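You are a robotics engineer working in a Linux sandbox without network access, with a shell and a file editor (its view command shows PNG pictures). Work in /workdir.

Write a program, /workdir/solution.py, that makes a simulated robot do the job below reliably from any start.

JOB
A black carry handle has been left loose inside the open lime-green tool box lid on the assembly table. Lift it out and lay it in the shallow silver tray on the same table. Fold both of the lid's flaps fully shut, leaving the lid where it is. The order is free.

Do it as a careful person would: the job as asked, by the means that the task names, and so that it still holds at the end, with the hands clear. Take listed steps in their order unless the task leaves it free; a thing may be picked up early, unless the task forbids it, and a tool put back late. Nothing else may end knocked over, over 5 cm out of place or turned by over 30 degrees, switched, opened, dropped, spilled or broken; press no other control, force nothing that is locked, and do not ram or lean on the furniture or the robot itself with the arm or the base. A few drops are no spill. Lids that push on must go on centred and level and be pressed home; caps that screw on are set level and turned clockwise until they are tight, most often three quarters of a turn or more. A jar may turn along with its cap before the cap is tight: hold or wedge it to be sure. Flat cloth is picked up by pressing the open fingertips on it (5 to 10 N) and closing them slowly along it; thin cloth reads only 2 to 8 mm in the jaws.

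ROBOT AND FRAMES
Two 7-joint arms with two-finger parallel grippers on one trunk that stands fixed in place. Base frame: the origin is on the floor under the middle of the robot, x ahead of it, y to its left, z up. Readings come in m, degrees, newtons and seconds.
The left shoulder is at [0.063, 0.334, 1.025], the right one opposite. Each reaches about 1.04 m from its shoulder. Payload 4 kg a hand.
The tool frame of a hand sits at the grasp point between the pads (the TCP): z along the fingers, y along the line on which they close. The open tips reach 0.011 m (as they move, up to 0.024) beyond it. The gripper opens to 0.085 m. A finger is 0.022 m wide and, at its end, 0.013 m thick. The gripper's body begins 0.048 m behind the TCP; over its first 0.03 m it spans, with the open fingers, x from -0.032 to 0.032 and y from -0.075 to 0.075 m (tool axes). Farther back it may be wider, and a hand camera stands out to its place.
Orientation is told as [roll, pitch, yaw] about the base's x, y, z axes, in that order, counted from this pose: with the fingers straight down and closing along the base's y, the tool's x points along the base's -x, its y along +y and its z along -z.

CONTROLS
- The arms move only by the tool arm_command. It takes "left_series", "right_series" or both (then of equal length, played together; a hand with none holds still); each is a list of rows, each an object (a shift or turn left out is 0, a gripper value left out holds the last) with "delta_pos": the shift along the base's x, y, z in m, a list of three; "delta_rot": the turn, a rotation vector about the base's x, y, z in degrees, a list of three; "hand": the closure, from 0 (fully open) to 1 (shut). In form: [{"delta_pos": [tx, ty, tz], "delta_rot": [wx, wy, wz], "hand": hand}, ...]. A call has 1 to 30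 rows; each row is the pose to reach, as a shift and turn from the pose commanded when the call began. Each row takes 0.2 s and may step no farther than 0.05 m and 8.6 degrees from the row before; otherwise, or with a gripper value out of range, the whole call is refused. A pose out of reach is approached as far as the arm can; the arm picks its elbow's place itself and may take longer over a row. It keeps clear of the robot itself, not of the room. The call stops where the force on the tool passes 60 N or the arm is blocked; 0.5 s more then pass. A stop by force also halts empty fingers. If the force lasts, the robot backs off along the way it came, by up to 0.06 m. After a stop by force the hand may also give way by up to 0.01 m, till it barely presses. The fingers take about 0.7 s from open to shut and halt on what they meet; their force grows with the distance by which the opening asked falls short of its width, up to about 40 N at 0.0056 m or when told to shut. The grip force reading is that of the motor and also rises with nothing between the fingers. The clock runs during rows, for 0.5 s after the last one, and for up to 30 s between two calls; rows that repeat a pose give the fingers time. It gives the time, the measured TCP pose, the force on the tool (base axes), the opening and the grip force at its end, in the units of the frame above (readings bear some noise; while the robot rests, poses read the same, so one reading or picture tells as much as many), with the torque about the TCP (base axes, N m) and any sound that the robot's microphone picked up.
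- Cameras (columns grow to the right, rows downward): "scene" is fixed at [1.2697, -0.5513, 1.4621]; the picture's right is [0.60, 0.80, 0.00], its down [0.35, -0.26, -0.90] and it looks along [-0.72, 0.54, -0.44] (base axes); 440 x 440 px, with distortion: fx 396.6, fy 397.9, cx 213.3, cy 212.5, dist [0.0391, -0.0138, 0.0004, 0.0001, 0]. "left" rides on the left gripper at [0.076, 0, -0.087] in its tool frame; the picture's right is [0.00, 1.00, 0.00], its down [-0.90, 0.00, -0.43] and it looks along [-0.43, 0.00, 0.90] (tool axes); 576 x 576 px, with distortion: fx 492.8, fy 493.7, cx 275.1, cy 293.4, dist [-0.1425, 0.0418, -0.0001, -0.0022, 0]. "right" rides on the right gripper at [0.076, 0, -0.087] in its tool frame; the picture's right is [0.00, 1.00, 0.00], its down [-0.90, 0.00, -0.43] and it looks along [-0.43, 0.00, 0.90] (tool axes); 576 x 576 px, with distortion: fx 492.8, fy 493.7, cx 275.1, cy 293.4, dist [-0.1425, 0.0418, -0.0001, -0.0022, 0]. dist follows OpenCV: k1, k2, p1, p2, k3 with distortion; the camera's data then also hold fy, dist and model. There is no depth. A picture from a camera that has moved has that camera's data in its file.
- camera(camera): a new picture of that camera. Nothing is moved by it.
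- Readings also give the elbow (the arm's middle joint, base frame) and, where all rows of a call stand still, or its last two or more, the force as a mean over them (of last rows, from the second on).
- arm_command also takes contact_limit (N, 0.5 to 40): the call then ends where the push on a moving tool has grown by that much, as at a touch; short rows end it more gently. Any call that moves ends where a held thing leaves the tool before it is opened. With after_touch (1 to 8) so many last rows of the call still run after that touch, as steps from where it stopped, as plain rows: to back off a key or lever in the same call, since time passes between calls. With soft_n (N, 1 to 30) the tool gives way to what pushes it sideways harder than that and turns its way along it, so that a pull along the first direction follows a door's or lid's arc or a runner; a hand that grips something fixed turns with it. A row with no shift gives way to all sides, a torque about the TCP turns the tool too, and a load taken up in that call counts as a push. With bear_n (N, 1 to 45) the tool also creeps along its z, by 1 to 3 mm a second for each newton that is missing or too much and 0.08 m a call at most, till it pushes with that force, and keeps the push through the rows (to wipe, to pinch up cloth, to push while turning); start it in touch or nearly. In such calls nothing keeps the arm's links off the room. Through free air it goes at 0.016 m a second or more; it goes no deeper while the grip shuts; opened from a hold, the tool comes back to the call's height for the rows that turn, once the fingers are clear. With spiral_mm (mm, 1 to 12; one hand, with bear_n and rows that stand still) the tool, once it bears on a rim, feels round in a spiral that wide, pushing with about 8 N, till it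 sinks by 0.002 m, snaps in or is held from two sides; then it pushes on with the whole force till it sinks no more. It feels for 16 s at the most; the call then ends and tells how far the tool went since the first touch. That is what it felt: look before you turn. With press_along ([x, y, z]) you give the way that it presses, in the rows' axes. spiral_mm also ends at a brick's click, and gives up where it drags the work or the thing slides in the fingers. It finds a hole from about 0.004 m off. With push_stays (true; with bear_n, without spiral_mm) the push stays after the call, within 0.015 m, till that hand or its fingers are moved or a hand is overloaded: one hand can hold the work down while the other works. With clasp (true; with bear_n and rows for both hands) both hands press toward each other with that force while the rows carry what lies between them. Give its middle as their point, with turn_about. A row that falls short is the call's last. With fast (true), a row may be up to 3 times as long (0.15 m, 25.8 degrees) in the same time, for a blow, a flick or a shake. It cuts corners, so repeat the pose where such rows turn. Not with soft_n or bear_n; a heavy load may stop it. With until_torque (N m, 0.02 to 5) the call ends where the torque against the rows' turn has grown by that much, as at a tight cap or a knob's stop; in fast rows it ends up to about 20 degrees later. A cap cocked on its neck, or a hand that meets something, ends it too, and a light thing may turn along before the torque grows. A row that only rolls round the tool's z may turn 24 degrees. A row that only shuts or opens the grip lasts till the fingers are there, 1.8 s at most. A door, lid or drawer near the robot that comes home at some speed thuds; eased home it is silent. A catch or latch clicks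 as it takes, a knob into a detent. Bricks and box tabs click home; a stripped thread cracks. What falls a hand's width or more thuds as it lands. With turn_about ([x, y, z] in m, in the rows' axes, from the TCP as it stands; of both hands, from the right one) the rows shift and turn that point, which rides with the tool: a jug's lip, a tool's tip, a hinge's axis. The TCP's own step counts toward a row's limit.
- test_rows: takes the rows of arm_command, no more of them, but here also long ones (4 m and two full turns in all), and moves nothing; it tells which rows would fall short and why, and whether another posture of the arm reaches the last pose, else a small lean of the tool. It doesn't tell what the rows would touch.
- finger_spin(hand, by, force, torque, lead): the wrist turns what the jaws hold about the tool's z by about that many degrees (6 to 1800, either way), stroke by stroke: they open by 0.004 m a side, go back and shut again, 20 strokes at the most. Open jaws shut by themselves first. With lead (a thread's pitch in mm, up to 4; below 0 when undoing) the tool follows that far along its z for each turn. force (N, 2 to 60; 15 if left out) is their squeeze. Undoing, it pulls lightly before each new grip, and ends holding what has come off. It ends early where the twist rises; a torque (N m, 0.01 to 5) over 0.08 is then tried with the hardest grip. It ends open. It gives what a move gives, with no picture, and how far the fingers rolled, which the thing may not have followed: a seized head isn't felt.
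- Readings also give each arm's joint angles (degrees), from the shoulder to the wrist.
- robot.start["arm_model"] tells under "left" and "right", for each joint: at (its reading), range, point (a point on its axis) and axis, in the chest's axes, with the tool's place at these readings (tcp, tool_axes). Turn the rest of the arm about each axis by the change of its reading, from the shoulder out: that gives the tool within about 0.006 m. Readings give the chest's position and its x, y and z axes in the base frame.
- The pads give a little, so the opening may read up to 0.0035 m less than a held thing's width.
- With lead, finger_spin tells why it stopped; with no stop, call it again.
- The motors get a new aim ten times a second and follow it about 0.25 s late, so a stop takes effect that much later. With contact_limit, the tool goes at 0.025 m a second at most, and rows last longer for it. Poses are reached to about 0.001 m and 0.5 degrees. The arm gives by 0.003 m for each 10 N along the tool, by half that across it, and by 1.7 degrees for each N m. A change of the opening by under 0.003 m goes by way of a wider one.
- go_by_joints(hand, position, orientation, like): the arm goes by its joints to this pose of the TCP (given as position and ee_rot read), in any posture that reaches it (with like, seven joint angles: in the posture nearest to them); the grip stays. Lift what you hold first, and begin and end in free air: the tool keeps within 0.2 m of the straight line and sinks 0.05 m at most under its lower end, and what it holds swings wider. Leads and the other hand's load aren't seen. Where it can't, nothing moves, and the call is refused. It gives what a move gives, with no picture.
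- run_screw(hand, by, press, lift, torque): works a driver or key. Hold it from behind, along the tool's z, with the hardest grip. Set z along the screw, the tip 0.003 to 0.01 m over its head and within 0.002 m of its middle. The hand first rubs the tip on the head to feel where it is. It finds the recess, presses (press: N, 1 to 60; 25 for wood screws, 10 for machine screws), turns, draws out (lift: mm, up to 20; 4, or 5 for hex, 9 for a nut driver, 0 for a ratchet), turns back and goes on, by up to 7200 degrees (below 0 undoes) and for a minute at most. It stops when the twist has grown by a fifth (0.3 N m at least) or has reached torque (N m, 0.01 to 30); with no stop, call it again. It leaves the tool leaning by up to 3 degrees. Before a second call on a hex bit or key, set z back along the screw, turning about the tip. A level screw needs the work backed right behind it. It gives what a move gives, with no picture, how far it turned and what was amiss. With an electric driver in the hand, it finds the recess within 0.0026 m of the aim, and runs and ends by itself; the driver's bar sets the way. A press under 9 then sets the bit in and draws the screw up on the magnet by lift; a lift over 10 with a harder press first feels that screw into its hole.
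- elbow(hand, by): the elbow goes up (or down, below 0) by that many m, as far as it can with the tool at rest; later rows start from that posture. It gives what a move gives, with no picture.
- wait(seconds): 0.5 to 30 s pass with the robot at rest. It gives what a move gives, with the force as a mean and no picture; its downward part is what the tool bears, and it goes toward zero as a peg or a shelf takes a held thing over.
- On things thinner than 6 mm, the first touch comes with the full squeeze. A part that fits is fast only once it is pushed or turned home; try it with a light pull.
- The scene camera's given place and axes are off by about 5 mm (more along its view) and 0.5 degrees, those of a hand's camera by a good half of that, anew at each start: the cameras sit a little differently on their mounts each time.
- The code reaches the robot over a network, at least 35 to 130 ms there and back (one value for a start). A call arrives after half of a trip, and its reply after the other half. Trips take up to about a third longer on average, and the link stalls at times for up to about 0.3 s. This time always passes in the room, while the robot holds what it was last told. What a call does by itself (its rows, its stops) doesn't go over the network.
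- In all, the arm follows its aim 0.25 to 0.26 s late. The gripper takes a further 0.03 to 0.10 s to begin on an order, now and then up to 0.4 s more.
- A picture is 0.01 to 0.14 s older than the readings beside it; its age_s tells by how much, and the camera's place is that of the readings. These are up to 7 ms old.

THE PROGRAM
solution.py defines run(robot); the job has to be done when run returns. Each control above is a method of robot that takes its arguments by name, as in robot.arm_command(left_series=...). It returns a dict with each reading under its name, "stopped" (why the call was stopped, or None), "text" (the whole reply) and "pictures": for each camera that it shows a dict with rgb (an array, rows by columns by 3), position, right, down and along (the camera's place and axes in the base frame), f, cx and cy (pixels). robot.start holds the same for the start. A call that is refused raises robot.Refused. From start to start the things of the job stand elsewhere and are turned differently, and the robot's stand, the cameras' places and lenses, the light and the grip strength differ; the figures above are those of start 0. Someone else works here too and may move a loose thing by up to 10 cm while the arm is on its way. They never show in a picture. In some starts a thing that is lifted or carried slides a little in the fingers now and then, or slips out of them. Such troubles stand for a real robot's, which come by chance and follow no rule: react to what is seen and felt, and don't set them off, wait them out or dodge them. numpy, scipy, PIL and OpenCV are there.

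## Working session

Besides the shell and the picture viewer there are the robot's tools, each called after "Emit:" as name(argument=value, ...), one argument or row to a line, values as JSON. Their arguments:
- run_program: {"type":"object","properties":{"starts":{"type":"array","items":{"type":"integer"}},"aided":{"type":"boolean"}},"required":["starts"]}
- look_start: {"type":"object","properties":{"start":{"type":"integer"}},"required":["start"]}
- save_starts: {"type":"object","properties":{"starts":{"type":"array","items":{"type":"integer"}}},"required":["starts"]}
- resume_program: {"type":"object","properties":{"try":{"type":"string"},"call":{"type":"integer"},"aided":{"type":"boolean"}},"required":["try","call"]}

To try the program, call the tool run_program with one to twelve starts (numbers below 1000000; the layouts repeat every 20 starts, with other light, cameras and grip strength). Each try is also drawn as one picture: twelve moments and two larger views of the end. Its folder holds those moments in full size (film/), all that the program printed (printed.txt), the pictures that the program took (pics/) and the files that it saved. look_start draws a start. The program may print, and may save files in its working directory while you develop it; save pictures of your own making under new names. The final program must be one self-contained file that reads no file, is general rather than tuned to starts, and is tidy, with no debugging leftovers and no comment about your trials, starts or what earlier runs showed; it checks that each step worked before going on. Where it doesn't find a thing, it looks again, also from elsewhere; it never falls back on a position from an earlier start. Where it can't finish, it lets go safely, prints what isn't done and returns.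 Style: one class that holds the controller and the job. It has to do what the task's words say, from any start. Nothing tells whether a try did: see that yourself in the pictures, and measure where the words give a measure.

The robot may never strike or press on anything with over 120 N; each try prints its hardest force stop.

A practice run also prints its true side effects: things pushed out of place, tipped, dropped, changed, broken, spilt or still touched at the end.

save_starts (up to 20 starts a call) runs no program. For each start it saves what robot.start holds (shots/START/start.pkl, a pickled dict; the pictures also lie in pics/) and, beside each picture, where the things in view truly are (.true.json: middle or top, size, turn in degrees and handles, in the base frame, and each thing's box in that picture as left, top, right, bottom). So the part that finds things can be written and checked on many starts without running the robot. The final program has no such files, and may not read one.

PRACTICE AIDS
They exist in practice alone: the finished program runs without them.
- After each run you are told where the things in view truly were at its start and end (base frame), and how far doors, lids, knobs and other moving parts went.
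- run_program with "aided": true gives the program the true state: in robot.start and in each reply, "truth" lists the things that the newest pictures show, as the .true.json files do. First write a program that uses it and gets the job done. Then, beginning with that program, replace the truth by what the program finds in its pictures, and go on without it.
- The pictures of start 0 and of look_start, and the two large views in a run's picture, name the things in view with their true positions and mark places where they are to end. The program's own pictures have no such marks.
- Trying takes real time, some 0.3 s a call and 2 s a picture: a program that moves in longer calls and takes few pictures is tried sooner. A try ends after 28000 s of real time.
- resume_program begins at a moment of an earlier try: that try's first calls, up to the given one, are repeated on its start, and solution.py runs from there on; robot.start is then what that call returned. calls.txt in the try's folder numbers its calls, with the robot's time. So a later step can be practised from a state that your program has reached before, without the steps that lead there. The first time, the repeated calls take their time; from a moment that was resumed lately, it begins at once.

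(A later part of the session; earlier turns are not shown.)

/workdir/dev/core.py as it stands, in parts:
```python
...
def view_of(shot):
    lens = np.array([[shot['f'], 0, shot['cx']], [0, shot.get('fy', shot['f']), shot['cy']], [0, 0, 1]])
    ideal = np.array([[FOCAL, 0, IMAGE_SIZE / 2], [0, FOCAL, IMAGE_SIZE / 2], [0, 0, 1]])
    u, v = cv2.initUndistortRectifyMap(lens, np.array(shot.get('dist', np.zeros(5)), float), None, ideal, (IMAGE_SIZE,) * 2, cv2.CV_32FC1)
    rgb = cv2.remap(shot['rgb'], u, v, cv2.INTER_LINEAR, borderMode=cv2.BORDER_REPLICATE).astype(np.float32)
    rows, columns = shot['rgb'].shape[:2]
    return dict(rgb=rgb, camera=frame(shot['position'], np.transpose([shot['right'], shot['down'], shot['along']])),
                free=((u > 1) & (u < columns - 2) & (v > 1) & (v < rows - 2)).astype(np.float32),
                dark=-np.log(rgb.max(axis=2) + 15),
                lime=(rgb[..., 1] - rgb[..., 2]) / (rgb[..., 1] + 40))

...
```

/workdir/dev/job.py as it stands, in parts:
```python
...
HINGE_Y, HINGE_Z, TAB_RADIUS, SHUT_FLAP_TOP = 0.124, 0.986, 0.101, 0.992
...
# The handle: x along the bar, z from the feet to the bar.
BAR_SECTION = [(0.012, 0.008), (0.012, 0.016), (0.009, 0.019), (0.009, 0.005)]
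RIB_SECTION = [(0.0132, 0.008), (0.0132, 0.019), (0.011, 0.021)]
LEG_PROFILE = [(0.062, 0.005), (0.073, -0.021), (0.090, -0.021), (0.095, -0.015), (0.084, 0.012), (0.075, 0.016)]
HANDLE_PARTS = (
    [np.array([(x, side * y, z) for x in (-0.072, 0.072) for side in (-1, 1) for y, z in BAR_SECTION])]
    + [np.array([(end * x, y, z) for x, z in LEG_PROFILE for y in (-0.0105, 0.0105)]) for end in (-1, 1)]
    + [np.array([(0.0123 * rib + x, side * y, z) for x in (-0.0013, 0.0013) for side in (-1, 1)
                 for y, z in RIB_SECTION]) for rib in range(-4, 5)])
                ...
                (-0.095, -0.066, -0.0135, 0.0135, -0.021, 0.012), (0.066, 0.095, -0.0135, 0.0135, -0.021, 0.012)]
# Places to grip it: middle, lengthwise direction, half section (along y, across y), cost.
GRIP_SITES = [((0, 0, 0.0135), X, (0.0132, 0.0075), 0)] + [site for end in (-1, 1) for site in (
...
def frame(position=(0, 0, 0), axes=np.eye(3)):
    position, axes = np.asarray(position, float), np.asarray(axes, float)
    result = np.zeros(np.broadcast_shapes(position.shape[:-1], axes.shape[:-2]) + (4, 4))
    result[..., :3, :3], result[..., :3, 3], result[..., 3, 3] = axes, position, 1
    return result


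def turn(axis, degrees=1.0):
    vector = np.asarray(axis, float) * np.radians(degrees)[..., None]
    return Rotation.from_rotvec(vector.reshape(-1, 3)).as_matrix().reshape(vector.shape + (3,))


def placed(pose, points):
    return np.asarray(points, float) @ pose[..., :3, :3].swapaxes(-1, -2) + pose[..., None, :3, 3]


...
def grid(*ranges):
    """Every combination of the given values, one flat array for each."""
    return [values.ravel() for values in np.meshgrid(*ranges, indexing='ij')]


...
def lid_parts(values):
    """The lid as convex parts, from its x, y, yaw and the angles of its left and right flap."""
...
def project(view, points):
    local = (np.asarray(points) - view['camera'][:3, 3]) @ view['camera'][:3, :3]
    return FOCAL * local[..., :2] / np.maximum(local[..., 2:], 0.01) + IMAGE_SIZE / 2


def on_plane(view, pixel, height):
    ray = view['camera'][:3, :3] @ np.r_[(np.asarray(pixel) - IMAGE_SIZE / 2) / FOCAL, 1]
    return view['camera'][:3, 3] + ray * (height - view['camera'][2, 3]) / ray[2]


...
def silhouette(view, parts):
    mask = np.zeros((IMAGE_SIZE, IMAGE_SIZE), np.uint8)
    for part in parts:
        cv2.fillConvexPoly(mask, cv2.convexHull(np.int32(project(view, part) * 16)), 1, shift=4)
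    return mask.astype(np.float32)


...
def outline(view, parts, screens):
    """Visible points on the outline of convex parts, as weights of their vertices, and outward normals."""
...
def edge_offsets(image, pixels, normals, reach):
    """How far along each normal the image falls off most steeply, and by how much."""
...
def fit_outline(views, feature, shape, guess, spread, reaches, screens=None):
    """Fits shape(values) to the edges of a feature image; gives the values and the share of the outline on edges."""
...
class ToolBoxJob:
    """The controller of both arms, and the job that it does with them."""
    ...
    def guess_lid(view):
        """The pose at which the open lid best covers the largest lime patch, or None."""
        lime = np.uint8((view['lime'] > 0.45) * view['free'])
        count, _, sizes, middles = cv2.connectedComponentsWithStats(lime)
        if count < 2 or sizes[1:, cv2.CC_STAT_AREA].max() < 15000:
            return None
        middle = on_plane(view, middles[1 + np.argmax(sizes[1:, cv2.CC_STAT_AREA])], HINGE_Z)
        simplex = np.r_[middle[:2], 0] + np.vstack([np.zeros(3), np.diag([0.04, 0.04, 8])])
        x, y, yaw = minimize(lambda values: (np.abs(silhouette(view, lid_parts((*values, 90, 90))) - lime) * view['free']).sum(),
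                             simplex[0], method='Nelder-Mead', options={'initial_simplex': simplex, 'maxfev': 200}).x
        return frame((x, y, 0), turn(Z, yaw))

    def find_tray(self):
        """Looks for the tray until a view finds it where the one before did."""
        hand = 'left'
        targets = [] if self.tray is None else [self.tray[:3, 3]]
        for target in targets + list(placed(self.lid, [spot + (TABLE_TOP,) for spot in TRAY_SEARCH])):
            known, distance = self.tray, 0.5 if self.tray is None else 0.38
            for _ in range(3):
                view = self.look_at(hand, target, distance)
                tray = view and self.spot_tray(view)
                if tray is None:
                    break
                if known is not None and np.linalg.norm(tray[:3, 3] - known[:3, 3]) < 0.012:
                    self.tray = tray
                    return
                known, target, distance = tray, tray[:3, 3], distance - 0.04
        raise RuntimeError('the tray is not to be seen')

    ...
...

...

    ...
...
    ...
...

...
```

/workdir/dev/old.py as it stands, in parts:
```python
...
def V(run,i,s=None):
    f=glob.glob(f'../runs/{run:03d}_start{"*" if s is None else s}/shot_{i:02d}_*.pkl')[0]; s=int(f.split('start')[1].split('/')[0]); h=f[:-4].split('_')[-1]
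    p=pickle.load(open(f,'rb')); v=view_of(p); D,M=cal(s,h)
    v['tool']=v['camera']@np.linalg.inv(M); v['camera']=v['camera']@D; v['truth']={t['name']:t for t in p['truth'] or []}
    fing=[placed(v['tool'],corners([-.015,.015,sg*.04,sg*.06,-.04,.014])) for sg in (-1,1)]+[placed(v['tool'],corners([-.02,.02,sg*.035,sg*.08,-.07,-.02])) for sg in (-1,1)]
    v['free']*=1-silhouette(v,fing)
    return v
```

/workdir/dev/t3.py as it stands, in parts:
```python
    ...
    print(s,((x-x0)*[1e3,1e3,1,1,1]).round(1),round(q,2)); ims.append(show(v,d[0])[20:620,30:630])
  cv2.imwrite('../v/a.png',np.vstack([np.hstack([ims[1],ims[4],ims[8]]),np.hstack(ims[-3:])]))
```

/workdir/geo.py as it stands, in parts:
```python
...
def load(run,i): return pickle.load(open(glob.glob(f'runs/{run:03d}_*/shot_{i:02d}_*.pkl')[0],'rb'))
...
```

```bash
        spots[:, 2] = [self.floor_under(spot) + 0.02 for spot in spots]
        for target in [expected, expected] + sorted(spots, key=lambda spot: np.linalg.norm(spot - expected)):
            hand = self.nearer_hand(target)
            first = self.look_at(hand, target, 0.32)
            for guess in self.spot_handle(first) if first else []:
                second = self.look_at(hand, guess[:3, 3], 0.27, pitch=-22)
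                handle, quality = self.fit_any_way_up([first, second], guess, 45) if second else (None, 0)
                if quality > 0.45:
                    return self.settled([first, second], handle, quality)
        raise RuntimeError('the handle is not to be seen')

    def spot_handle(self, view):
        """The likeliest poses of the handle in one view: dark bars of its size whose outline fits."""
        strips = [(x, 0, 0.05, 0.008) for x in (-0.05, 0, 0.05)] + [(0, y, 0.09, 0.008) for y in (-0.025, 0.025)]
        strips += [(x, 0, 0.016, 0.016) for x in (-0.108, 0.108)]

        def score(means):
            bar = np.fmin.reduce(means[:3]) + 0 * means[1]
            contrasts = np.nan_to_num(bar - means[3:], nan=0.3).clip(-1, 1)
            return contrasts[:2].min(axis=0) + 0.5 * contrasts.sum(axis=0) + 0 * bar

        found = sum((scan(view, view['dark'], height, strips, score, 0.003, range(0, 180, 6)) for height in (0.885, 0.98, 1.05)), [])
        bars = []
        for value, bar in sorted(found, key=lambda item: -item[0]):
            pixel = project(view, bar[:3, 3])
            if value > 0.7 and len(bars) < 4 and all(np.linalg.norm(pixel - project(view, b[:3, 3])) > 40 for b in bars):
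                bars.append(bar)
        fits = sorted((self.fit_any_way_up([view], bar, 90) for bar in bars), key=lambda result: -result[1])
        return [handle for handle, quality in fits[:2] if quality > 0.4]

    def fit_handle(self, views, guess, spread, reaches):
        def pose(values):
            return frame(guess[:3, 3] + values[:3], turn(values[3:]) @ guess[:3, :3])

        values, quality = fit_outline(views, 'dark', lambda values: [placed(p, part) for p in [pose(values)] for part in HANDLE_PARTS],
                                      np.zeros(6), spread, reaches, self.obstacles(0))
        return pose(values), quality

    def fit_any_way_up(self, views, guess, step):
        """The best free fit of the handle from guesses that are rolled about the bar."""
        bar = frame(GRIP_SITES[0][0]) if len(views) > 1 else np.eye(4)
        guesses = guess @ bar @ frame(axes=turn(X, np.arange(0, 360, step))) @ np.linalg.inv(frame(GRIP_SITES[0][0]))
        fits = [self.fit_handle(views, g, (0.02, 0.02, 0.03, 20, 20, 15), (24, 16, 10, 6, 4, 3)) for g in guesses]
        return max(fits, key=lambda result: result[1])

    def settled(self, views, handle, quality):
        """The pose refitted as lying flat on what is under it, if the views agree with that."""
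        roll = 90 * round(np.degrees(np.arctan2(handle[2, 1], handle[2, 2])) / 90)
        heading = turn(Z, np.degrees(np.arctan2(handle[1, 0], handle[0, 0])))
        flat = resting(frame((*handle[:2, 3], self.floor_under(handle[:3, 3])), heading), roll)
        if np.abs(placed(flat, HANDLE_POINTS) - placed(handle, HANDLE_POINTS)).max() < 0.008:
            flat, flat_quality = self.fit_handle(views, flat, (0.005, 0.005, 0.0003, 0.5, 0.2, 3), (6, 4, 3))
            if flat_quality > quality - 0.12:
                return flat
        return handle

    def confirm_handle(self, hand, handle):
        """The handle's pose in a new close view, or None if it is no longer where it was."""
        seen, quality = self.fit_handle([self.picture(hand)], handle, (0.003, 0.003, 0.0003, 0.2, 0.2, 1.5), (24, 16, 10, 6, 4))
        moved = np.linalg.norm(placed(seen, HANDLE_POINTS) - placed(handle, HANDLE_POINTS), axis=1).max()
        return seen if quality > 0.3 and moved < 0.005 else None

    def near_tray(self, point):
        return np.linalg.norm(point[:2] - self.tray[:2, 3]) < 0.15

    def in_tray(self, handle):
        points = placed(np.linalg.inv(self.tray) @ handle, HANDLE_POINTS)
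        return (np.abs(points[:, :2]) < TRAY_HALF).all() and abs(points[:, 2].min()) < 0.006 and abs(handle[2, 0]) < 0.04

    # Planning

    def obstacles(self, play=LID_PLAY):
        """Everything that stands still, as solids; the station is widened by the lid's play in its nest."""
        station = np.array(STATION_BOXES + mirrored(STATION_BOXES_EITHER_SIDE)) + (-play, play, 0, 0, 0, 0)
        groups = [solids(self.lid, station), solids(self.lid, LID_BOXES + mirrored(LID_BOXES_EITHER_SIDE))]
        groups += [solids(self.lid @ flap_frame(side, angle), FLAP_BOXES) for side, angle in self.flaps.items()]
        if self.tray is not None:
            (x, y), rim = TRAY_HALF, TRAY_RIM - TRAY_FLOOR
            groups.append(solids(self.tray, [(-x, x, -y, y, -0.004, 0), (-x - 0.002, 0.003 - x, -y, y, 0, rim),
                                             (x - 0.003, x + 0.002, -y, y, 0, rim)] + mirrored([(-x, x, y - 0.003, y + 0.002, 0, rim)])))
        return joined(groups)

    def floor_under(self, point):
        """The height of the highest surface straight below a point."""
        poses, halves = self.obstacles(0)
        local = placed(np.linalg.inv(poses), [point])[:, 0]
        below = (np.abs(local[:, :2]) < halves[:, :2]).all(axis=1) & (local[:, 2] > halves[:, 2]) & (poses[:, 2, 2] > 0.99)
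        return np.max((poses[:, 2, 3] + halves[:, 2])[below], initial=TABLE_TOP)

    def clearance(self, tools, openings, far, hold=None):
        groups = [solids(tools, gripper_boxes(openings))]
        if hold is not None:
            groups.append(solids(tools @ hold, HANDLE_BOXES))
        return least_gap(joined(groups), self.obstacles(), far)

    def nearer_hand(self, point):
        return 'left' if placed(np.linalg.inv(self.lid), [point])[0, 1] > 0.19 else 'right'

    def plan_transfer(self, handle):
        """The best grasp and place: the tray if a hand reaches both, or else the handover place."""
        plans = []
        for hand in PARKING:
            grasps, costs, openings, widths = self.plan_grasps(hand, handle)
            for to_tray in (True, False) if hand == 'left' else (False,):
                best, place, cost = self.plan_place(hand, np.linalg.inv(grasps) @ handle, costs, widths, to_tray)
                if best is not None:
                    plans.append({'hand': hand, 'handle': handle, 'grasp': grasps[best], 'opening': openings[best],
                                  'width': widths[best], 'place': place, 'to_tray': to_tray, 'cost': cost + 15 * (not to_tray)})
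        return min(plans, key=lambda plan: plan['cost'], default=None)

    def plan_grasps(self, hand, handle):
        """For each way of approach the best grasp that has room: poses, costs, openings and expected widths."""
        options = [self.site_grasps(handle, *site) for site in GRIP_SITES]
        grasps, costs, openings, widths = (np.concatenate(column) for column in zip(*options))
        costs[strain(hand, grasps) > 0] = np.inf
        costs[strain(hand, grasps @ frame(-STANDOFF * Z)) > 0] = np.inf
        for failed in self.failed_grasps:
            apart = np.linalg.norm(grasps[..., :3, 3] - failed[:3, 3], axis=-1) / 0.008
            costs += 4 * np.exp(-apart ** 2 - (angle_between(grasps[..., :3, 2], failed[:3, 2]) / 10) ** 2)
        for pose, opening in ((grasps, openings), (grasps, widths), (grasps @ frame(-0.03 * Z), openings)):
            live = np.isfinite(costs)
            costs[live] += tightness(self.clearance(pose[live], opening[live], 0.008), 0.008) / 2
        ways = np.nonzero(np.isfinite(costs).any(axis=1))[0]
        best = ways, costs[ways].argmin(axis=1)
        return grasps[best], costs[best], openings[best], widths[best]

    @staticmethod
    def site_grasps(handle, middle, lengthwise, section, cost):
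        """Grasps across one site of the handle, a row for each way of approach and a column for each depth and gap."""
        middle, lengthwise = placed(handle, [middle])[0], handle[:3, :3] @ unit(np.array(lengthwise, float))
        usable = abs(lengthwise[2]) < 0.75 and (cost < 7 or handle[2, 2] < -0.5)
        rolls, pitches, ways = (column[:, None] for column in grid(np.arange(-48, 49, 4) if usable else [],
                                                                   (-30, -18, -8, 0, 8, 18, 30), (-1, 1)))
        overlaps, choice = grid((0.006, 0.009, 0.013, 0.018), range(5))
        gaps = np.array([(0.012, 0.012), (0.006, 0.006), (0.003, 0.006), (0.006, 0.003), (0.003, 0.003)])[choice]
        down = unit(lengthwise * lengthwise[2] - Z)
        level = np.transpose([lengthwise, np.cross(down, lengthwise), down])
        square = level @ turn(Z, 90 - 90 * ways) @ turn(X, rolls)
        sides = np.array([handle[:3, 1], np.cross(lengthwise, handle[:3, 1])]) * np.array(section)[:, None]
        across, deep = np.abs(square[..., 1] @ sides.T), np.abs(square[..., 2] @ sides.T)
        facing = (across / section).argmax(axis=-1)[..., None]
        skew = np.degrees(np.arccos(np.clip((across / section).max(axis=-1), 0, 1)))
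        widths = 2 * across.sum(axis=-1) - 0.002 * np.sin(np.radians(2 * skew))
        openings = widths + gaps.sum(axis=1)
        beyond = overlaps + (np.take_along_axis(deep, facing, -1) - np.take_along_axis(deep, 1 - facing, -1))[..., 0]
        along = (beyond - 0.008 * np.abs(np.sin(np.radians(pitches)))) / np.cos(np.radians(pitches)) - fingertip(widths)
        shift = (gaps[:, 0] - gaps[:, 1])[:, None] / 2 * Y + along[..., None] * Z
        grasps = frame(middle, square @ turn(Y, pitches)) @ frame(shift)
        costs = (cost + np.interp(overlaps, (0.006, 0.009, 0.013, 0.018), (5, 2.2, 0.6, 0)) + (0.003 / gaps).sum(axis=1) ** 2 / 2
                 + (skew / 25) ** 2 + (pitches / 20) ** 2)
        return grasps, costs, openings, np.broadcast_to(widths, costs.shape)

    def plan_place(self, hand, holds, hold_costs, widths, to_tray):
        """The best hold (by index), the tool pose that lays the handle down with it, and their cost."""
        if to_tray:
            spots, spot_costs = self.tray @ frame(np.outer((0, -0.018, 0.018), Y)), np.array([0, 2, 2])
        else:
            spots = self.lid @ frame([spot + (TABLE_TOP,) for spot in HANDOVER_SPOTS])
            spot_costs = 30 * np.linalg.norm(spots[:, :3, 3] - spots[0, :3, 3], axis=1)
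        spot, yaws, rolls, pitches = grid(range(len(spots)), (0, 180), np.arange(-180, 180, 5), (0, -8, 8) if to_tray else (0,))
        rests = resting(spots[spot] @ frame(axes=turn(Z, yaws)), rolls, pitches)
        rest_costs = spot_costs[spot] + np.minimum((((rolls + 45) % 90 - 45) / 8) ** 2, 8) + (pitches / 3) ** 2
        releases = np.linalg.inv(holds)
        hold, rest = np.nonzero(releases[:, :3, 2] @ rests[:, 2, :3].T < -0.55)
        tools = rests[rest] @ releases[hold]

        def extra_cost(chosen):
            places, opening = tools[chosen], widths[hold[chosen]] + 0.016
            poses = (places, frame(0.03 * Z) @ places, places @ frame(-0.035 * Z))
            gaps = np.min([self.clearance(frame(0.004 * Z) @ pose, opening, 0.02) for pose in poses], axis=0)
            strains = np.max([strain(hand, pose) for pose in poses], axis=0)
            return tightness(gaps - 0.003, 0.017) + np.where(strains > 0, np.inf, 10 * np.maximum(strains + 0.15, 0))

        best, cost = cheapest(np.where(strain(hand, tools) > 0, np.inf, hold_costs[hold] + rest_costs[rest]), extra_cost, 500)
        return (None, None, cost) if best is None else (hold[best], tools[best], cost)

    def plan_route(self, hand, goal):
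        """Tool coordinates along a short and roomy way to the goal, or None."""
        ends, opening, hold = np.array([self.tool(hand), goal]), self.opening(hand), self.held[hand]
        start, end = map(coordinates, ends)
        ways_up = [[np.r_[way / way[2], 0, 0, 0] for way in (Z, -pose[:3, 2], Z + unit((SHOULDERS[hand] - pose[:3, 3]) * (1, 1, 0)))]
                   for pose in ends]
        routes = [line_through([start, end], 0.01)]
        for height, out, down, swing in itertools.product(np.arange(0.96, 1.3, 0.04), *ways_up, (0, 0.12)):
            first, last = start + out * max(height - start[2], 0), end + down * max(height - end[2], 0)
            routes.append(line_through([start, first, (first + last) / 2 - np.r_[swing * X, 0, 0, 0], last, end], 0.01))
        wanted = 0.03 if hold is None else 0.04
        least = min(self.clearance(ends, opening, wanted, hold).min() - 0.003, 0.004)
        most_strain = max(strain(hand, ends).max(), 0) + 0.03

        def extra_cost(chosen):
            tools = tool_at(routes[chosen[0]][0])
            if strain(hand, tools).max() > most_strain:
                return np.array([np.inf])
            gaps = self.clearance(tools, opening, wanted, hold)
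            return np.array([0.06 * ((1 - gaps / wanted) ** 2).sum() if gaps.min() > least else np.inf])

        best, _ = cheapest(np.array([length for _, length in routes]), extra_cost, 1)
        return None if best is None else routes[best][0]

    # Moving

    def call(self, control, **arguments):
        reply = getattr(self.robot, control)(**arguments)
        self.state.update(reply)
        return reply

    def tool(self, hand):
        turned = Rotation.from_euler('xyz', self.state[f'{hand}_ee_rot'], degrees=True).as_matrix()
        return frame(self.state[f'{hand}_position'], turned @ FINGERS_DOWN)

    def opening(self, hand):
        return float(np.clip(self.state[f'{hand}_grip_width'], 0, FULL_OPEN))

    def holding(self, hand):
        if self.opening(hand) < 0.008:
            self.held[hand] = None
        return self.held[hand] is not None

    def set_opening(self, hand, width):
        if abs(width - self.opening(hand)) > 0.001:
            self.call('arm_command', **{f'{hand}_series': [{'hand': float(np.clip(1 - width / FULL_OPEN, 0, 1))}]})
        return self.opening(hand)

    def take_turn(self, hand):
        """Parks the other hand, so that this one has the room to itself."""
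        for other, parking in PARKING.items():
            if other != hand and np.linalg.norm(self.tool(other)[:3, 3] - parking[:3]) > 0.02:
                self.travel(other, tool_at(parking))

    def follow(self, hand, poses, guard=None, openings=None):
        """Runs through the poses, ending at a touch of guard newtons; tells whether it got to the last one."""
        for start in range(0, len(poses), 30):
            now, rows = self.tool(hand), []
            for index, pose in enumerate(poses[start:start + 30], start):
                rows.append({'delta_pos': (pose[:3, 3] - now[:3, 3]).tolist(),
                             'delta_rot': Rotation.from_matrix(pose[:3, :3] @ now[:3, :3].T).as_rotvec(degrees=True).tolist()})
                if openings is not None:
                    rows[-1]['hand'] = float(1 - openings[index] / FULL_OPEN)
            reply = self.call('arm_command', **{f'{hand}_series': rows}, **({'contact_limit': guard} if guard else {}))
            if reply['stopped'] or np.linalg.norm(self.tool(hand)[:3, 3] - pose[:3, 3]) > 0.008:
                return False
        return True

    def slide(self, hand, goal, guard=None, step=0.008):
        """Goes straight to a pose."""
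        return self.follow(hand, tool_at(line_through([coordinates(self.tool(hand)), coordinates(goal)], step)[0][1:]), guard)

    def travel(self, hand, goal):
        """Goes round the obstacles to a pose, slowly and by feel where it is narrow; tells whether it arrived."""
        route = self.plan_route(hand, goal)
        if route is None:
            return False
        poses, loaded = tool_at(route), self.held[hand] is not None
        gaps = self.clearance(poses, self.opening(hand), 0.04, self.held[hand])
        narrow = np.convolve(gaps < 0.012, np.ones(5), 'full')[2:-2] > 0
        for is_narrow, stretch in itertools.groupby(range(1, len(poses)), key=lambda index: narrow[index]):
            stretch = list(stretch)
            stride = 1 if is_narrow else 2 if gaps[stretch].min() < 0.02 else 3
            if not self.follow(hand, poses[stretch[::-stride][::-1]], 7 if is_narrow else None):
                return False
        return self.holding(hand) == loaded


def run(robot):
    ToolBoxJob(robot).run()
E
cat > dbg.py <<'E'

# ---------------------------------------------------------------- development harness
import pickle, time, functools
VERBOSE = True
LOG = []
def fmt(job, v):
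    if isinstance(v, np.ndarray) and v.shape == (4, 4):
        L = np.eye(4) if job.lid is None else job.lid
        w = np.linalg.inv(L) @ v
        if w[2, 2] < -0.5: return 'T' + str(np.round(w[:3, 3], 3).tolist() + np.round(coordinates(w)[3:]).astype(int).tolist())
        return 'P' + str(np.round(w[:3, 3], 4).tolist() + np.round(Rotation.from_matrix(w[:3, :3]).as_euler('xyz', degrees=True), 1).tolist())
    if isinstance(v, np.ndarray): return str(np.round(v, 3).tolist()) if v.size < 8 else 'arr'
    if isinstance(v, dict): return 'view%d' % v['n'] if 'n' in v else '{' + ' '.join(f'{k}={fmt(job, x)}' for k, x in v.items() if k != 'handle') + '}'
    if isinstance(v, (list, tuple)): return '(' + ','.join(fmt(job, x) for x in v) + ')'
    if isinstance(v, float): return '%.3f' % v
    return str(v)
class Dev(ToolBoxJob):
    truth = {}; views = []; calls = 0
    def call(self, control, **a):
        r = super().call(control, **a); Dev.calls += 1
        for t in r.get('truth') or []: self.truth[t['name']] = t
        heard = [l for l in r['text'].split('\n') if 'heard' in l or 'out of reach' in l]
        if r.get('stopped') or heard:
            h = 'left' if 'left_series' in a else 'right'
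            LOG.append(f"   #{Dev.calls} t={r['t']} {h} stop={r.get('stopped')} {heard} {fmt(self, self.tool(h))} F={r[h + '_ft_force']}")
        return r
    def shoot(self, hand):
        self.last = super().shoot(hand); return self.last
    def picture(self, hand):
        v = super().picture(hand); v['n'] = len(self.views)
        self.views.append(dict(shot=self.last, camera=v['camera'], free=np.packbits(v['free'] > 0.5), truth=dict(self.truth), lid=self.lid, tray=self.tray, flaps=dict(self.flaps), tool=self.tool(hand), hand=hand, opening=self.opening(hand)))
        return v
    def tr(self, name):
        t = self.truth.get(name)
        if not t: return ''
        p = np.array(t.get('centre', t.get('top'))); p = placed(np.linalg.inv(self.lid), [p])[0]
        return f" TRUE {p.round(4).tolist()} yaw {t['yaw']} tilt {t.get('tilt')}"
def traced(name):
    f = getattr(ToolBoxJob, name)
    def g(self, *a, **k):
        t = time.process_time(); r = f(self, *a, **k)
        extra = ''
        if name in ('find_handle', 'confirm_handle'): extra = self.tr('carry handle')
        if name == 'find_tray': extra = fmt(self, self.tray) + self.tr('weighing tray')
        if name == 'find_lid':
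            extra = f"{self.lid[:2, 3].round(4)} {np.degrees(self.lid[1, 0]):.2f} {fmt(self, list(self.flaps.values()))}"
            l, q = self.truth.get('left flap of lid number one'), self.truth.get('right flap of lid number one')
            if l and q: extra += f" TRUE {(np.array(l['pivot']) + q['pivot'])[:2] / 2} {l['now']} {q['now']}"
        if name == 'travel' and r: return r
        if name == 'look_at' and r: return r
        args = fmt(self, a) if name in ('travel', 'look_at', 'set_opening', 'spot_handle', 'flap_is_shut') else ''
        if name == 'set_opening' and a[1] > 0: return r
        LOG.append(f"#{Dev.calls} v{len(self.views)} {name}{args} -> {fmt(self, r)} {extra} [{time.process_time() - t:.0f}s]")
        return r
    setattr(Dev, name, g)
for _n in 'find_lid find_tray find_handle spot_handle confirm_handle plan_transfer pick deliver travel look_at set_opening flap_is_shut'.split(): traced(_n)
_fit = ToolBoxJob.fit_handle
def _fh(self, views, guess, spread, reaches):
    r = _fit(self, views, guess, spread, reaches)
    if spread[2] < 0.001: LOG.append(f"   fit {fmt(self, views)} {fmt(self, guess)} -> {fmt(self, r)}")
    return r
Dev.fit_handle = _fh
def run(robot):
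    job = Dev(robot)
    try:
        job.run()
    finally:
        LOG.append(f"end t={job.state['t']} calls={Dev.calls} undone={job.undone} cpu={time.process_time():.0f}")
        open('log.txt', 'w').write('\n'.join(LOG) + '\n'); pickle.dump(job.views, open('views.pkl', 'wb'))
E
cat > mk.sh <<'E'
#!/bin/sh
cd /workdir/dev; cat job.py dbg.py $@ > ../solution.py; python3 -m py_compile ../solution.py
E
chmod +x mk.sh; ./mk.sh
cat > t4.py <<'E'
import job as J, numpy as np, pickle, time
from job import *
import old
class R:
    start=pickle.load(open('../shots/0/start.pkl','rb'))
j=ToolBoxJob(R); j.lid=frame([0.702,-0.28,0]); j.flaps={1:91.,-1:88.}
j.tray=frame([0.624,0.587,0.854],turn(Z,-27.))
H=resting(frame([0.64,-0.205,0.949]),0.)
t=time.time(); p=j.plan_transfer(H); print(time.time()-t,{k:(coordinates(v).round(3) if k in('grasp','place') else v) for k,v in p.items() if k!='handle'})
H=resting(frame([0.54,0.03,0.85]),0.)
t=time.time(); p=j.plan_transfer(H); print(time.time()-t,{k:(coordinates(v).round(3) if k in('grasp','place') else v) for k,v in p.items() if k!='handle'})
for s in range(1,7):
    v=old.V(10,0,s); t=time.time(); T=j.spot_tray(v); print(s,time.time()-t,None if T is None else (T[:3,3].round(3),np.degrees(np.arctan2(T[1,0],T[0,0]))),v['truth']['weighing tray'])
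    v=old.V(10,1,s); t=time.time(); j.lid=j.guess_lid(v); print('  lid',round(time.time()-t,1),j.lid[:2,3].round(3),v['truth']['tool box lid number one']['centre'])
    t=time.time(); hs=j.spot_handle(v); print('  h',round(time.time()-t,1),[(h[:3,3].round(3),h[:3,2].round(2)) for h in hs],v['truth']['carry handle']['centre'])
E
python3 t4.py
```

```text
2.803515911102295 {'hand': 'right', 'grasp': array([ 0.64 , -0.21 ,  0.997,  0.   ,  0.   , 20.   ]), 'opening': np.float64(0.040652612119259926), 'width': np.float64(0.02865261211925993), 'place': array([ 0.542,  0.025,  0.898,  0.   ,  0.   , 20.   ]), 'to_tray': False, 'cost': np.float64(17.499322736190486)}
8.584596395492554 {'hand': 'left', 'grasp': array([ 0.57 ,  0.027,  0.893,  0.   ,  0.   , 20.   ]), 'opening': np.float64(0.05265261211925993), 'width': np.float64(0.02865261211925993), 'place': array([  0.648,   0.567,   0.898, -23.81 , -13.12 ,  27.222]), 'to_tray': True, 'cost': np.float64(7.562978235858569)}
1 1.2796070575714111 (array([0.474, 0.46 , 0.854]), np.float64(24.0)) {'name': 'weighing tray', 'centre': [0.474, 0.46, 0.858], 'size': [0.23, 0.12, 0.016], 'yaw': 24.0, 'tilt': 0, 'foot_top_z': [0.85, 0.866]}
  lid 0.3 [ 0.718 -0.279] [0.694, -0.279, 0.967]
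  h 2.0 [(array([ 0.617, -0.203,  0.972]), array([-0.46, -0.13,  0.88])), (array([ 0.65 , -0.2  ,  0.949]), array([ 0.26, -0.1 ,  0.96]))] [0.632, -0.205, 0.97]
2 1.4781582355499268 (array([0.418, 0.398, 0.854]), np.float64(15.000000000000002)) {'name': 'weighing tray', 'centre': [0.417, 0.401, 0.858], 'size': [0.23, 0.12, 0.016], 'yaw': -165.0, 'tilt': 0, 'foot_top_z': [0.85, 0.866]}
  lid 0.3 [ 0.735 -0.224] [0.712, -0.229, 0.967]
  h 2.5 [(array([ 0.651, -0.153,  0.964]), array([-0.01,  0.01,  1.  ])), (array([ 0.459, -0.207,  0.88 ]), array([ 0.97, -0.05,  0.23]))] [0.65, -0.155, 0.97]
3 1.385871171951294 (array([0.793, 0.526, 0.854]), np.float64(143.0)) {'name': 'weighing tray', 'top': [0.796, 0.527, 0.854], 'size': [0.224, 0.114], 'yaw': 142.0}
  lid 0.3 [ 0.752 -0.329] [0.752, -0.329, 0.967]
  h 2.2 [(array([ 0.684, -0.256,  0.965]), array([-0.22, -0.  ,  0.97])), (array([ 0.507, -0.19 ,  1.073]), array([-0.21, -0.08, -0.97]))] [0.69, -0.255, 0.97]
4 1.2291302680969238 (array([0.596, 0.411, 0.854]), np.float64(22.0)) {'name': 'weighing tray', 'centre': [0.593, 0.41, 0.858], 'size': [0.23, 0.12, 0.016], 'yaw': -158.0, 'tilt': 0, 'foot_top_z': [0.85, 0.866]}
  lid 0.4 [ 0.794 -0.01 ] [0.752, -0.229, 0.967]
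  h 2.7 [(array([ 0.675, -0.153,  0.967]), array([-0.51, -0.16,  0.85])), (array([ 0.731, -0.161,  0.996]), array([-0.05, -0.36,  0.93]))] [0.69, -0.155, 0.97]
5 1.2851879596710205 (array([0.674, 0.453, 0.854]), np.float64(21.0)) {'name': 'weighing tray', 'top': [0.672, 0.452, 0.854], 'size': [0.224, 0.114], 'yaw': -159.0}
  lid 0.4 [ 0.752 -0.279] [0.752, -0.279, 0.967]
  h 2.5 [(array([ 0.677, -0.202,  0.963]), array([-0.5 , -0.13,  0.85])), (array([ 0.746, -0.207,  0.98 ]), array([ 0.05, -0.11,  0.99]))] [0.69, -0.205, 0.97]
6 1.4506781101226807 (array([0.644, 0.5  , 0.854]), np.float64(79.0)) {'name': 'weighing tray', 'centre': [0.641, 0.498, 0.858], 'size': [0.23, 0.12, 0.016], 'yaw': -101.0, 'tilt': 0, 'foot_top_z': [0.85, 0.866]}
  lid 0.4 [ 0.775 -0.279] [0.752, -0.279, 0.967]
  h 2.2 [(array([ 0.676, -0.202,  0.964]), array([-0.49, -0.14,  0.86])), (array([ 0.735, -0.214,  1.017]), array([ 0.17,  0.23, -0.96]))] [0.69, -0.205, 0.97]
```

```bash
cd /workdir/dev && cat > viz.py <<'E'
from job import *
def draw(view,feature,parts,screens=None,scale=2,crop=True,size=None):
    im=np.uint8(np.clip(view['rgb'][...,::-1],0,255)).copy(); im=np.uint8(im*(0.6+0.4*view['free'][...,None]))
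    im=cv2.resize(im,None,fx=scale,fy=scale,interpolation=cv2.INTER_CUBIC)
    w,n=outline(view,parts,screens); px=project(view,w@np.vstack(parts))
    if len(px):
      m,pk=edge_offsets(view[feature],px,n,3)
      for p,a,b in zip(px,m,pk):
        cv2.circle(im,tuple(np.int32(((p+.5)*scale-.5)*16)),18,(255,0,255) if b>.15 and abs(a)<1.5 else (0,0,255) if b>.15 else (255,100,0),-1,cv2.LINE_AA,4)
    if crop:
        q=project(view,np.vstack(parts)).clip(0,639)*scale; c=(q.min(0)+q.max(0))/2; h=int(max(q.max(0)-q.min(0))/2+20)
        im=cv2.getRectSubPix(im,(2*h,2*h),tuple(map(float,c)))
    return cv2.resize(im,(size,size),interpolation=cv2.INTER_AREA) if size else im
def hp(H): return [placed(H,p) for p in HANDLE_PARTS]
def tile(ims,cols,name='../v/a.png'):
    ims=list(ims)
    while len(ims)%cols: ims.append(ims[0]*0)
    cv2.imwrite(name,np.vstack([np.hstack(ims[i:i+cols]) for i in range(0,len(ims),cols)]))
E
cat > t5.py <<'E'
from viz import *
import old,pickle
class R:
    start=pickle.load(open('../shots/0/start.pkl','rb'))
j=ToolBoxJob(R); j.flaps={1:91.,-1:88.}
ims=[]
def eu(h): return h[:3,3].round(4),Rotation.from_matrix(h[:3,:3]).as_euler('xyz',degrees=True).round(1)
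for run,i,s in ((10,1,1),(10,1,4),(10,1,5),(4,5,0),(4,0,0),(4,6,0)):
    v=old.V(run,i,s); T=v['truth']; j.lid=frame(np.array(T['tool box lid number one']['centre'])*[1,1,0]-[0,.0005,0])
    H=frame(T['carry handle']['centre'])
    F,q=j.fit_handle([v],H,(0.02,0.02,0.03,20,20,15),(10,6,4,3)); G,q2=j.fit_handle([v],H,(0.005,0.005,0.0003,.5,.2,3),(10,6,4,3)); print(H[:3,3],eu(F),round(q,2),eu(G),round(q2,2))
    ims.append(draw(v,'dark',hp(G),j.obstacles(0),3,size=520))
tile(ims,3)
E
python3 t5.py
```

```text
[ 0.632 -0.205  0.97 ] (array([ 0.6334, -0.2034,  0.9618]), array([ 0.4,  0.2, -0.1])) 0.93 (array([ 0.6327, -0.2052,  0.9699]), array([ 0. ,  0. , -0.2])) 0.78
[ 0.69  -0.155  0.97 ] (array([ 0.6919, -0.1548,  0.9665]), array([-0.1, -0.8, -0.2])) 0.88 (array([ 0.6909, -0.156 ,  0.97  ]), array([0., 0., 0.])) 0.86
[ 0.69  -0.205  0.97 ] (array([ 0.6947, -0.2028,  0.9591]), array([ 0.7, -3.1, -0.9])) 0.87 (array([ 0.6911, -0.2053,  0.9699]), array([-0. ,  0. , -0.1])) 0.79
[ 0.64  -0.205  0.97 ] (array([ 0.6409, -0.2037,  0.9667]), array([ 0.3, -0.5,  0.1])) 0.93 (array([ 0.6404, -0.2038,  0.9699]), array([-0. ,  0. ,  0.1])) 0.84
[ 0.64  -0.205  0.97 ] (array([ 0.6399, -0.2032,  0.9646]), array([-1.1, -0.1, -0.1])) 0.71 (array([ 0.6397, -0.2044,  0.9699]), array([-0.,  0., -0.])) 0.54
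[ 0.64  -0.205  0.97 ] (array([ 0.6412, -0.1984,  0.9664]), array([11.8, -0.5, -0.8])) 0.89 (array([ 0.6408, -0.2058,  0.97  ]), array([ 0.1, -0. , -0.1])) 0.77
```

View /workdir/v/a.png

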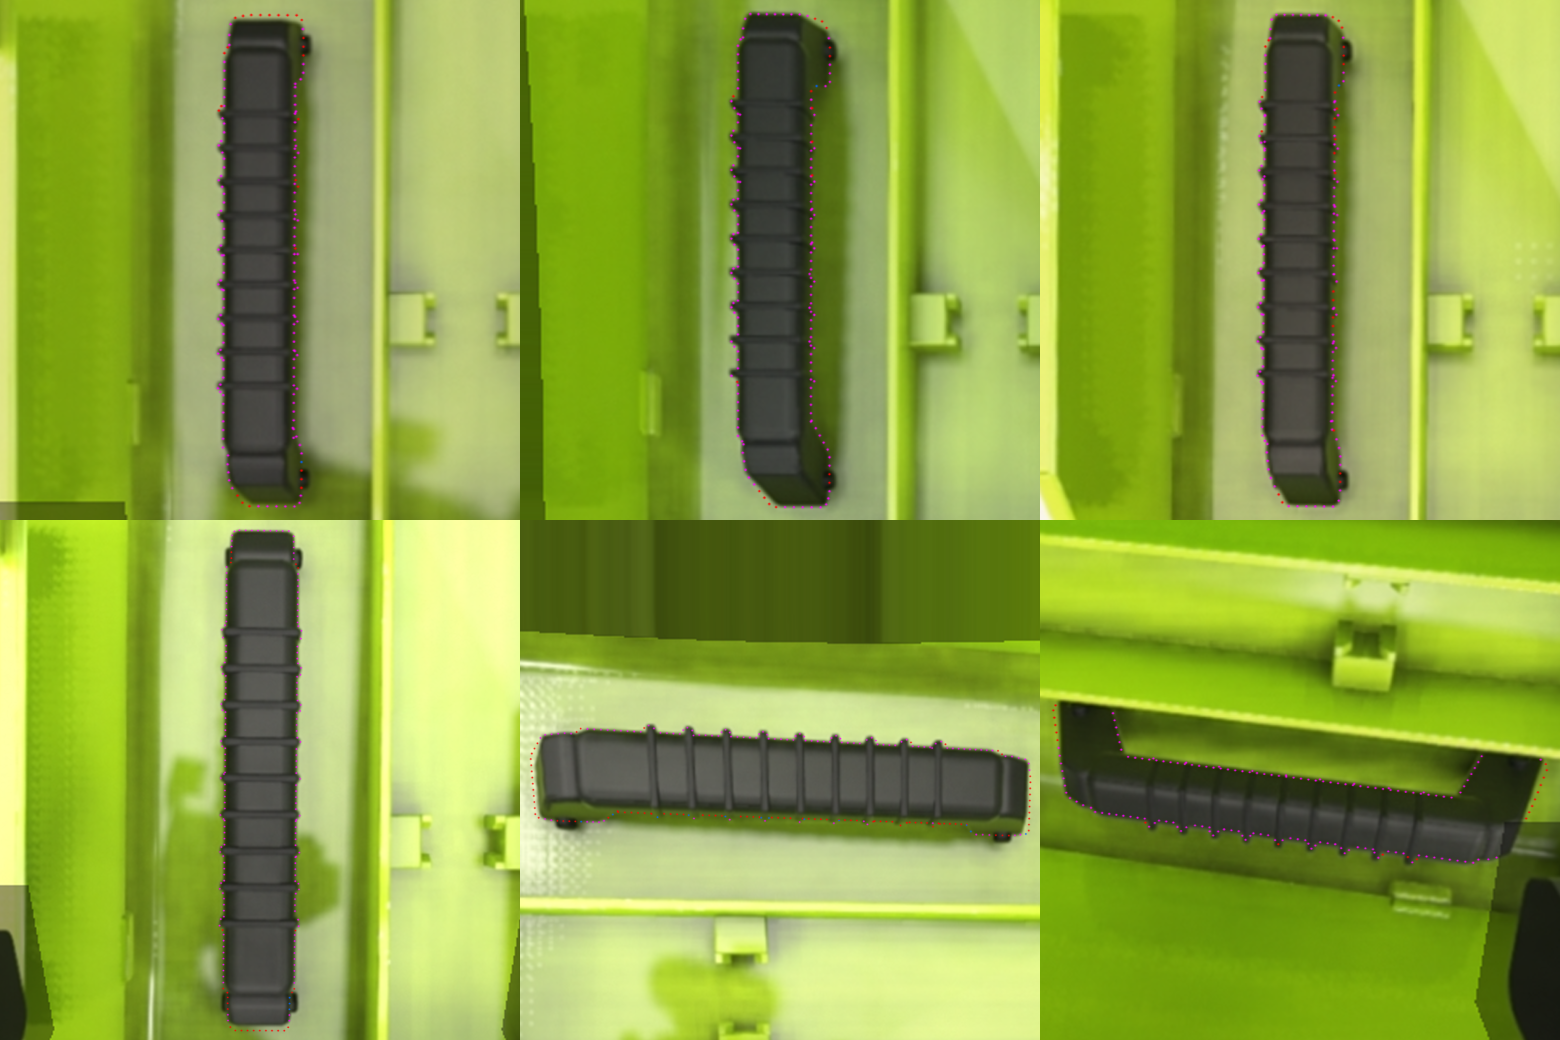

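```bash
cd /workdir/dev && cat > t6.py <<'E'
from viz import *
import old,pickle
class R:
    start=pickle.load(open('../shots/0/start.pkl','rb'))
j=ToolBoxJob(R); j.flaps={1:91.,-1:88.}; j.lid=frame([0.702,-0.28,0])
def parts(P):
    a,b,c,d,e,lw=P[:6]; leg=P[6:].reshape(-1,2)
    bar=[(a,c+d),(a,b-d),(a-d,b),(a-d,c)]
    return [np.array([(x,s*y,z) for x in (-e,e) for s in (-1,1) for y,z in bar])]+[np.array([(end*x,y,z) for x,z in leg for y in (-lw,lw)]) for end in (-1,1)]
P=np.r_[0.012,0.019,0.005,0.003,0.072,0.0105,np.ravel(LEG_PROFILE)]
vs=[old.V(4,i) for i in (0,1,2,3,5,6,7)]+[old.V(3,i) for i in (5,6,7)]+[old.V(5,7),old.V(7,0)]
H=frame([0.64,-0.205,0.970])
x,q=fit_outline(vs,'dark',lambda z:[placed(frame(z[:3])@H,p) for p in parts(z[3:])],np.r_[0,0,0,P],[.001,.001,.0003]+[.0015]*len(P),(8,6,4,3,3),j.obstacles(0))
print((x*1000).round(1),q)
v=old.V(7,7); H=frame([0.584,-0.02,0.864],turn(Z,26.)@turn(X,-90.))
f=lambda z:[placed(frame(H[:3,3]+z[:3],turn(z[3:6])@H[:3,:3]),p) for p in parts(x[3:])]
z,q=fit_outline([v],'dark',f,np.zeros(6),[.003,.003,.002,3,3,2],(10,6,4,3)); print(z.round(4),q)
tile([draw(v,'dark',f(z),None,3,size=700),draw(vs[6],'dark',[placed(frame(x[:3]+[0.64,-0.205,0.970]),p) for p in parts(x[3:])],j.obstacles(0),3,size=700)],2)
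E
python3 t6.py
```

```text
[  0.6   1.   -0.2  11.7  19.4   3.7   2.7  70.6  10.5  61.7   4.9  73.
 -21.1  90.2 -21.7  93.9 -17.3  83.9  11.4  75.   16.3] 0.6922743625722523
[ 5.0000e-04  1.7000e-03 -1.5000e-03 -6.2513e+00 -2.5155e+00 -2.6110e-01] 0.790463975449105
```

View /workdir/v/a.png

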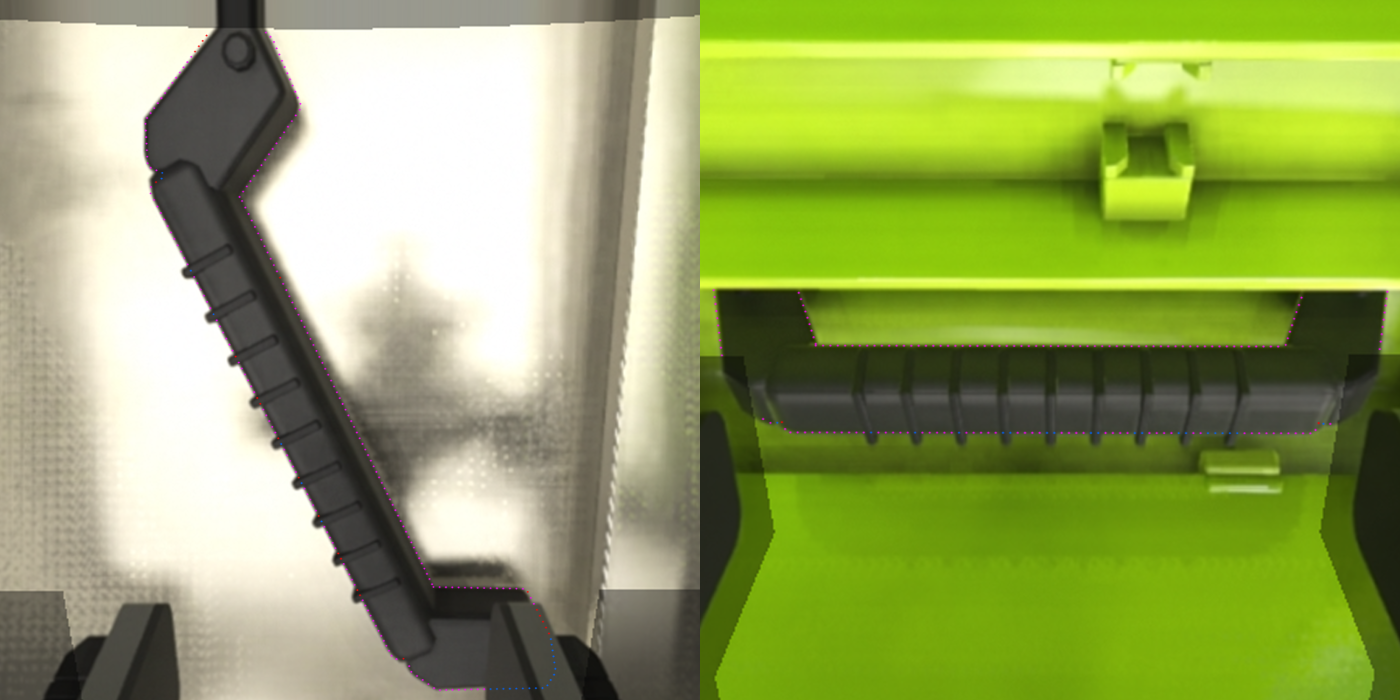

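```bash
cd /workdir/dev && cat > ed.py <<'E'
def sub(*pairs,f='job.py'):
    s=open(f).read()
    for a,b in zip(pairs[::2],pairs[1::2]):
        assert s.count(a)==1,(s.count(a),a)
        s=s.replace(a,b)
    open(f,'w').write(s)
def between(a,b,new,f='job.py'):
    s=open(f).read(); assert s.count(a)==1,(s.count(a),a); i=s.index(a); k=s.index(b,i+1)
    open(f,'w').write(s[:i]+new+s[k:])
E
python3 - <<'E'
from ed import *
between("BAR_SECTION =","# Places to grip",'''BAR_SECTION = [(0.0117, 0.007), (0.0117, 0.0166), (0.009, 0.0193), (0.009, 0.0042)]
LEG_PROFILE = [(0.0617, 0.005), (0.073, -0.021), (0.090, -0.021), (0.0937, -0.0173), (0.084, 0.0114), (0.075, 0.0163)]
HANDLE_PARTS = (
    [np.array([(x, side * y, z) for x in (-0.0707, 0.0707) for side in (-1, 1) for y, z in BAR_SECTION])]
    + [np.array([(end * x, y, z) for x, z in LEG_PROFILE for y in (-0.0105, 0.0105)]) for end in (-1, 1)])
HANDLE_BOXES = [(-0.084, 0.084, -0.0132, 0.0132, 0.005, 0.021),
                (-0.094, -0.066, -0.0135, 0.0135, -0.021, 0.012), (0.066, 0.094, -0.0135, 0.0135, -0.021, 0.012)]
HANDLE_POINTS = np.array([point for box in HANDLE_BOXES for point in itertools.product(box[:2], box[2:4], box[4:])])
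''')
between("        simplex = np.r_[middle","    def find_tray",'''
        def mismatch(values):
            return (np.abs(silhouette(view, lid_parts((*values, 90, 90))) - lime) * view['free']).sum()

        shifts = np.transpose(grid(np.arange(-0.2, 0.21, 0.025), np.arange(-0.1, 0.11, 0.025), 0))
        simplex = min(np.r_[middle[:2], 0] + shifts, key=mismatch) + np.vstack([np.zeros(3), np.diag([0.02, 0.02, 5])])
        x, y, yaw = minimize(mismatch, simplex[0], method='Nelder-Mead', options={'initial_simplex': simplex, 'maxfev': 150}).x
        return frame((x, y, 0), turn(Z, yaw))

''')
sub('''            if value > 0.7 and len(bars) < 4 and all(np.linalg.norm(pixel - project(view, b[:3, 3])) > 40 for b in bars):
                bars.append(bar)
''','''            new = all(np.linalg.norm(pixel - project(view, other[:3, 3])) > 60 for other in bars)
            if value > 0.7 and len(bars) < 4 and new and bar[2, 3] - self.floor_under(bar[:3, 3]) < 0.07:
                bars.append(bar)
''')
E
python3 t4.py 2>&1 | grep -v "^[0-9]"
```

```text
  lid 0.7 [ 0.954 -0.272] [0.694, -0.279, 0.967]
  h 2.1 [(array([ 0.633, -0.205,  0.969]), array([0.02, 0.01, 1.  ])), (array([ 0.314, -0.187,  0.893]), array([-0.01, -1.  ,  0.04]))] [0.632, -0.205, 0.97]
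  lid 0.7 [ 0.739 -0.082] [0.712, -0.229, 0.967]
  h 2.0 [(array([ 0.651, -0.155,  0.97 ]), array([0.04, 0.02, 1.  ])), (array([ 0.468, -0.288,  0.877]), array([-0.21,  0.06, -0.98]))] [0.65, -0.155, 0.97]
  lid 0.8 [ 0.789 -0.567] [0.752, -0.329, 0.967]
  h 2.1 [(array([ 0.711, -0.256,  0.964]), array([0.35, 0.02, 0.94])), (array([ 0.651, -0.255,  0.932]), array([-0.36,  0.08,  0.93]))] [0.69, -0.255, 0.97]
  lid 0.8 [ 0.907 -0.206] [0.752, -0.229, 0.967]
  h 2.1 [(array([ 0.691, -0.156,  0.969]), array([-0.  , -0.02,  1.  ])), (array([ 0.728, -0.171,  1.025]), array([ 0.06,  0.33, -0.94]))] [0.69, -0.155, 0.97]
  lid 0.7 [ 0.902 -0.277] [0.752, -0.279, 0.967]
  h 1.9 [(array([ 0.693, -0.203,  0.97 ]), array([ 0.05, -0.14,  0.99])), (array([ 0.458, -0.127,  0.876]), array([-1.  ,  0.02,  0.09]))] [0.69, -0.205, 0.97]
  lid 0.6 [ 0.913 -0.27 ] [0.752, -0.279, 0.967]
  h 1.9 [(array([ 0.692, -0.204,  0.964]), array([-0.03,  0.  ,  1.  ])), (array([ 0.742, -0.211,  1.012]), array([ 0.01,  0.2 , -0.98]))] [0.69, -0.205, 0.97]
```

```bash
cd /workdir/dev && sed -i 's/lime=(rgb/lime=1.6*(rgb/' core.py && python3 - <<'E'
from ed import *
between("        lime = np.uint8((view['lime']","\n        def mismatch",'''        patches = cv2.findContours(np.uint8((view['lime'] > 0.5) * view['free']), cv2.RETR_EXTERNAL, cv2.CHAIN_APPROX_SIMPLE)[0]
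        patch = max(patches, key=cv2.contourArea, default=None)
        if patch is None or cv2.contourArea(patch) < 15000:
            return None
        lime = cv2.fillConvexPoly(np.zeros_like(view['free']), cv2.convexHull(patch), 1)
        middle = on_plane(view, np.argwhere(lime).mean(axis=0)[::-1], HINGE_Z)
''')
E
python3 t4.py 2>&1 | grep -v "^[0-9]"; ./mk.sh
```

```text
  lid 0.7 [ 0.693 -0.277] [0.694, -0.279, 0.967]
  h 1.6 [(array([ 0.632, -0.205,  0.968]), array([-0.02,  0.01,  1.  ]))] [0.632, -0.205, 0.97]
  lid 0.8 [ 0.709 -0.226] [0.712, -0.229, 0.967]
  h 2.2 [(array([ 0.651, -0.155,  0.969]), array([0.02, 0.  , 1.  ])), (array([ 0.475, -0.198,  0.897]), array([-0.21, -0.  , -0.98]))] [0.65, -0.155, 0.97]
  lid 0.8 [ 0.749 -0.329] [0.752, -0.329, 0.967]
  h 1.9 [(array([ 0.691, -0.256,  0.975]), array([ 0.07, -0.  ,  1.  ]))] [0.69, -0.255, 0.97]
  lid 0.8 [ 0.749 -0.228] [0.752, -0.229, 0.967]
  h 1.6 [(array([ 0.69 , -0.156,  0.97 ]), array([-0.01, -0.01,  1.  ]))] [0.69, -0.155, 0.97]
  lid 0.7 [ 0.748 -0.277] [0.752, -0.279, 0.967]
  h 1.5 [(array([ 0.691, -0.204,  0.97 ]), array([-0. , -0.1,  1. ]))] [0.69, -0.205, 0.97]
  lid 0.6 [ 0.747 -0.275] [0.752, -0.279, 0.967]
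  h 1.6 [(array([ 0.692, -0.204,  0.964]), array([-0.03, -0.01,  1.  ])), (array([ 0.54 , -0.321,  0.971]), array([0.18, 0.03, 0.98]))] [0.69, -0.205, 0.97]
```

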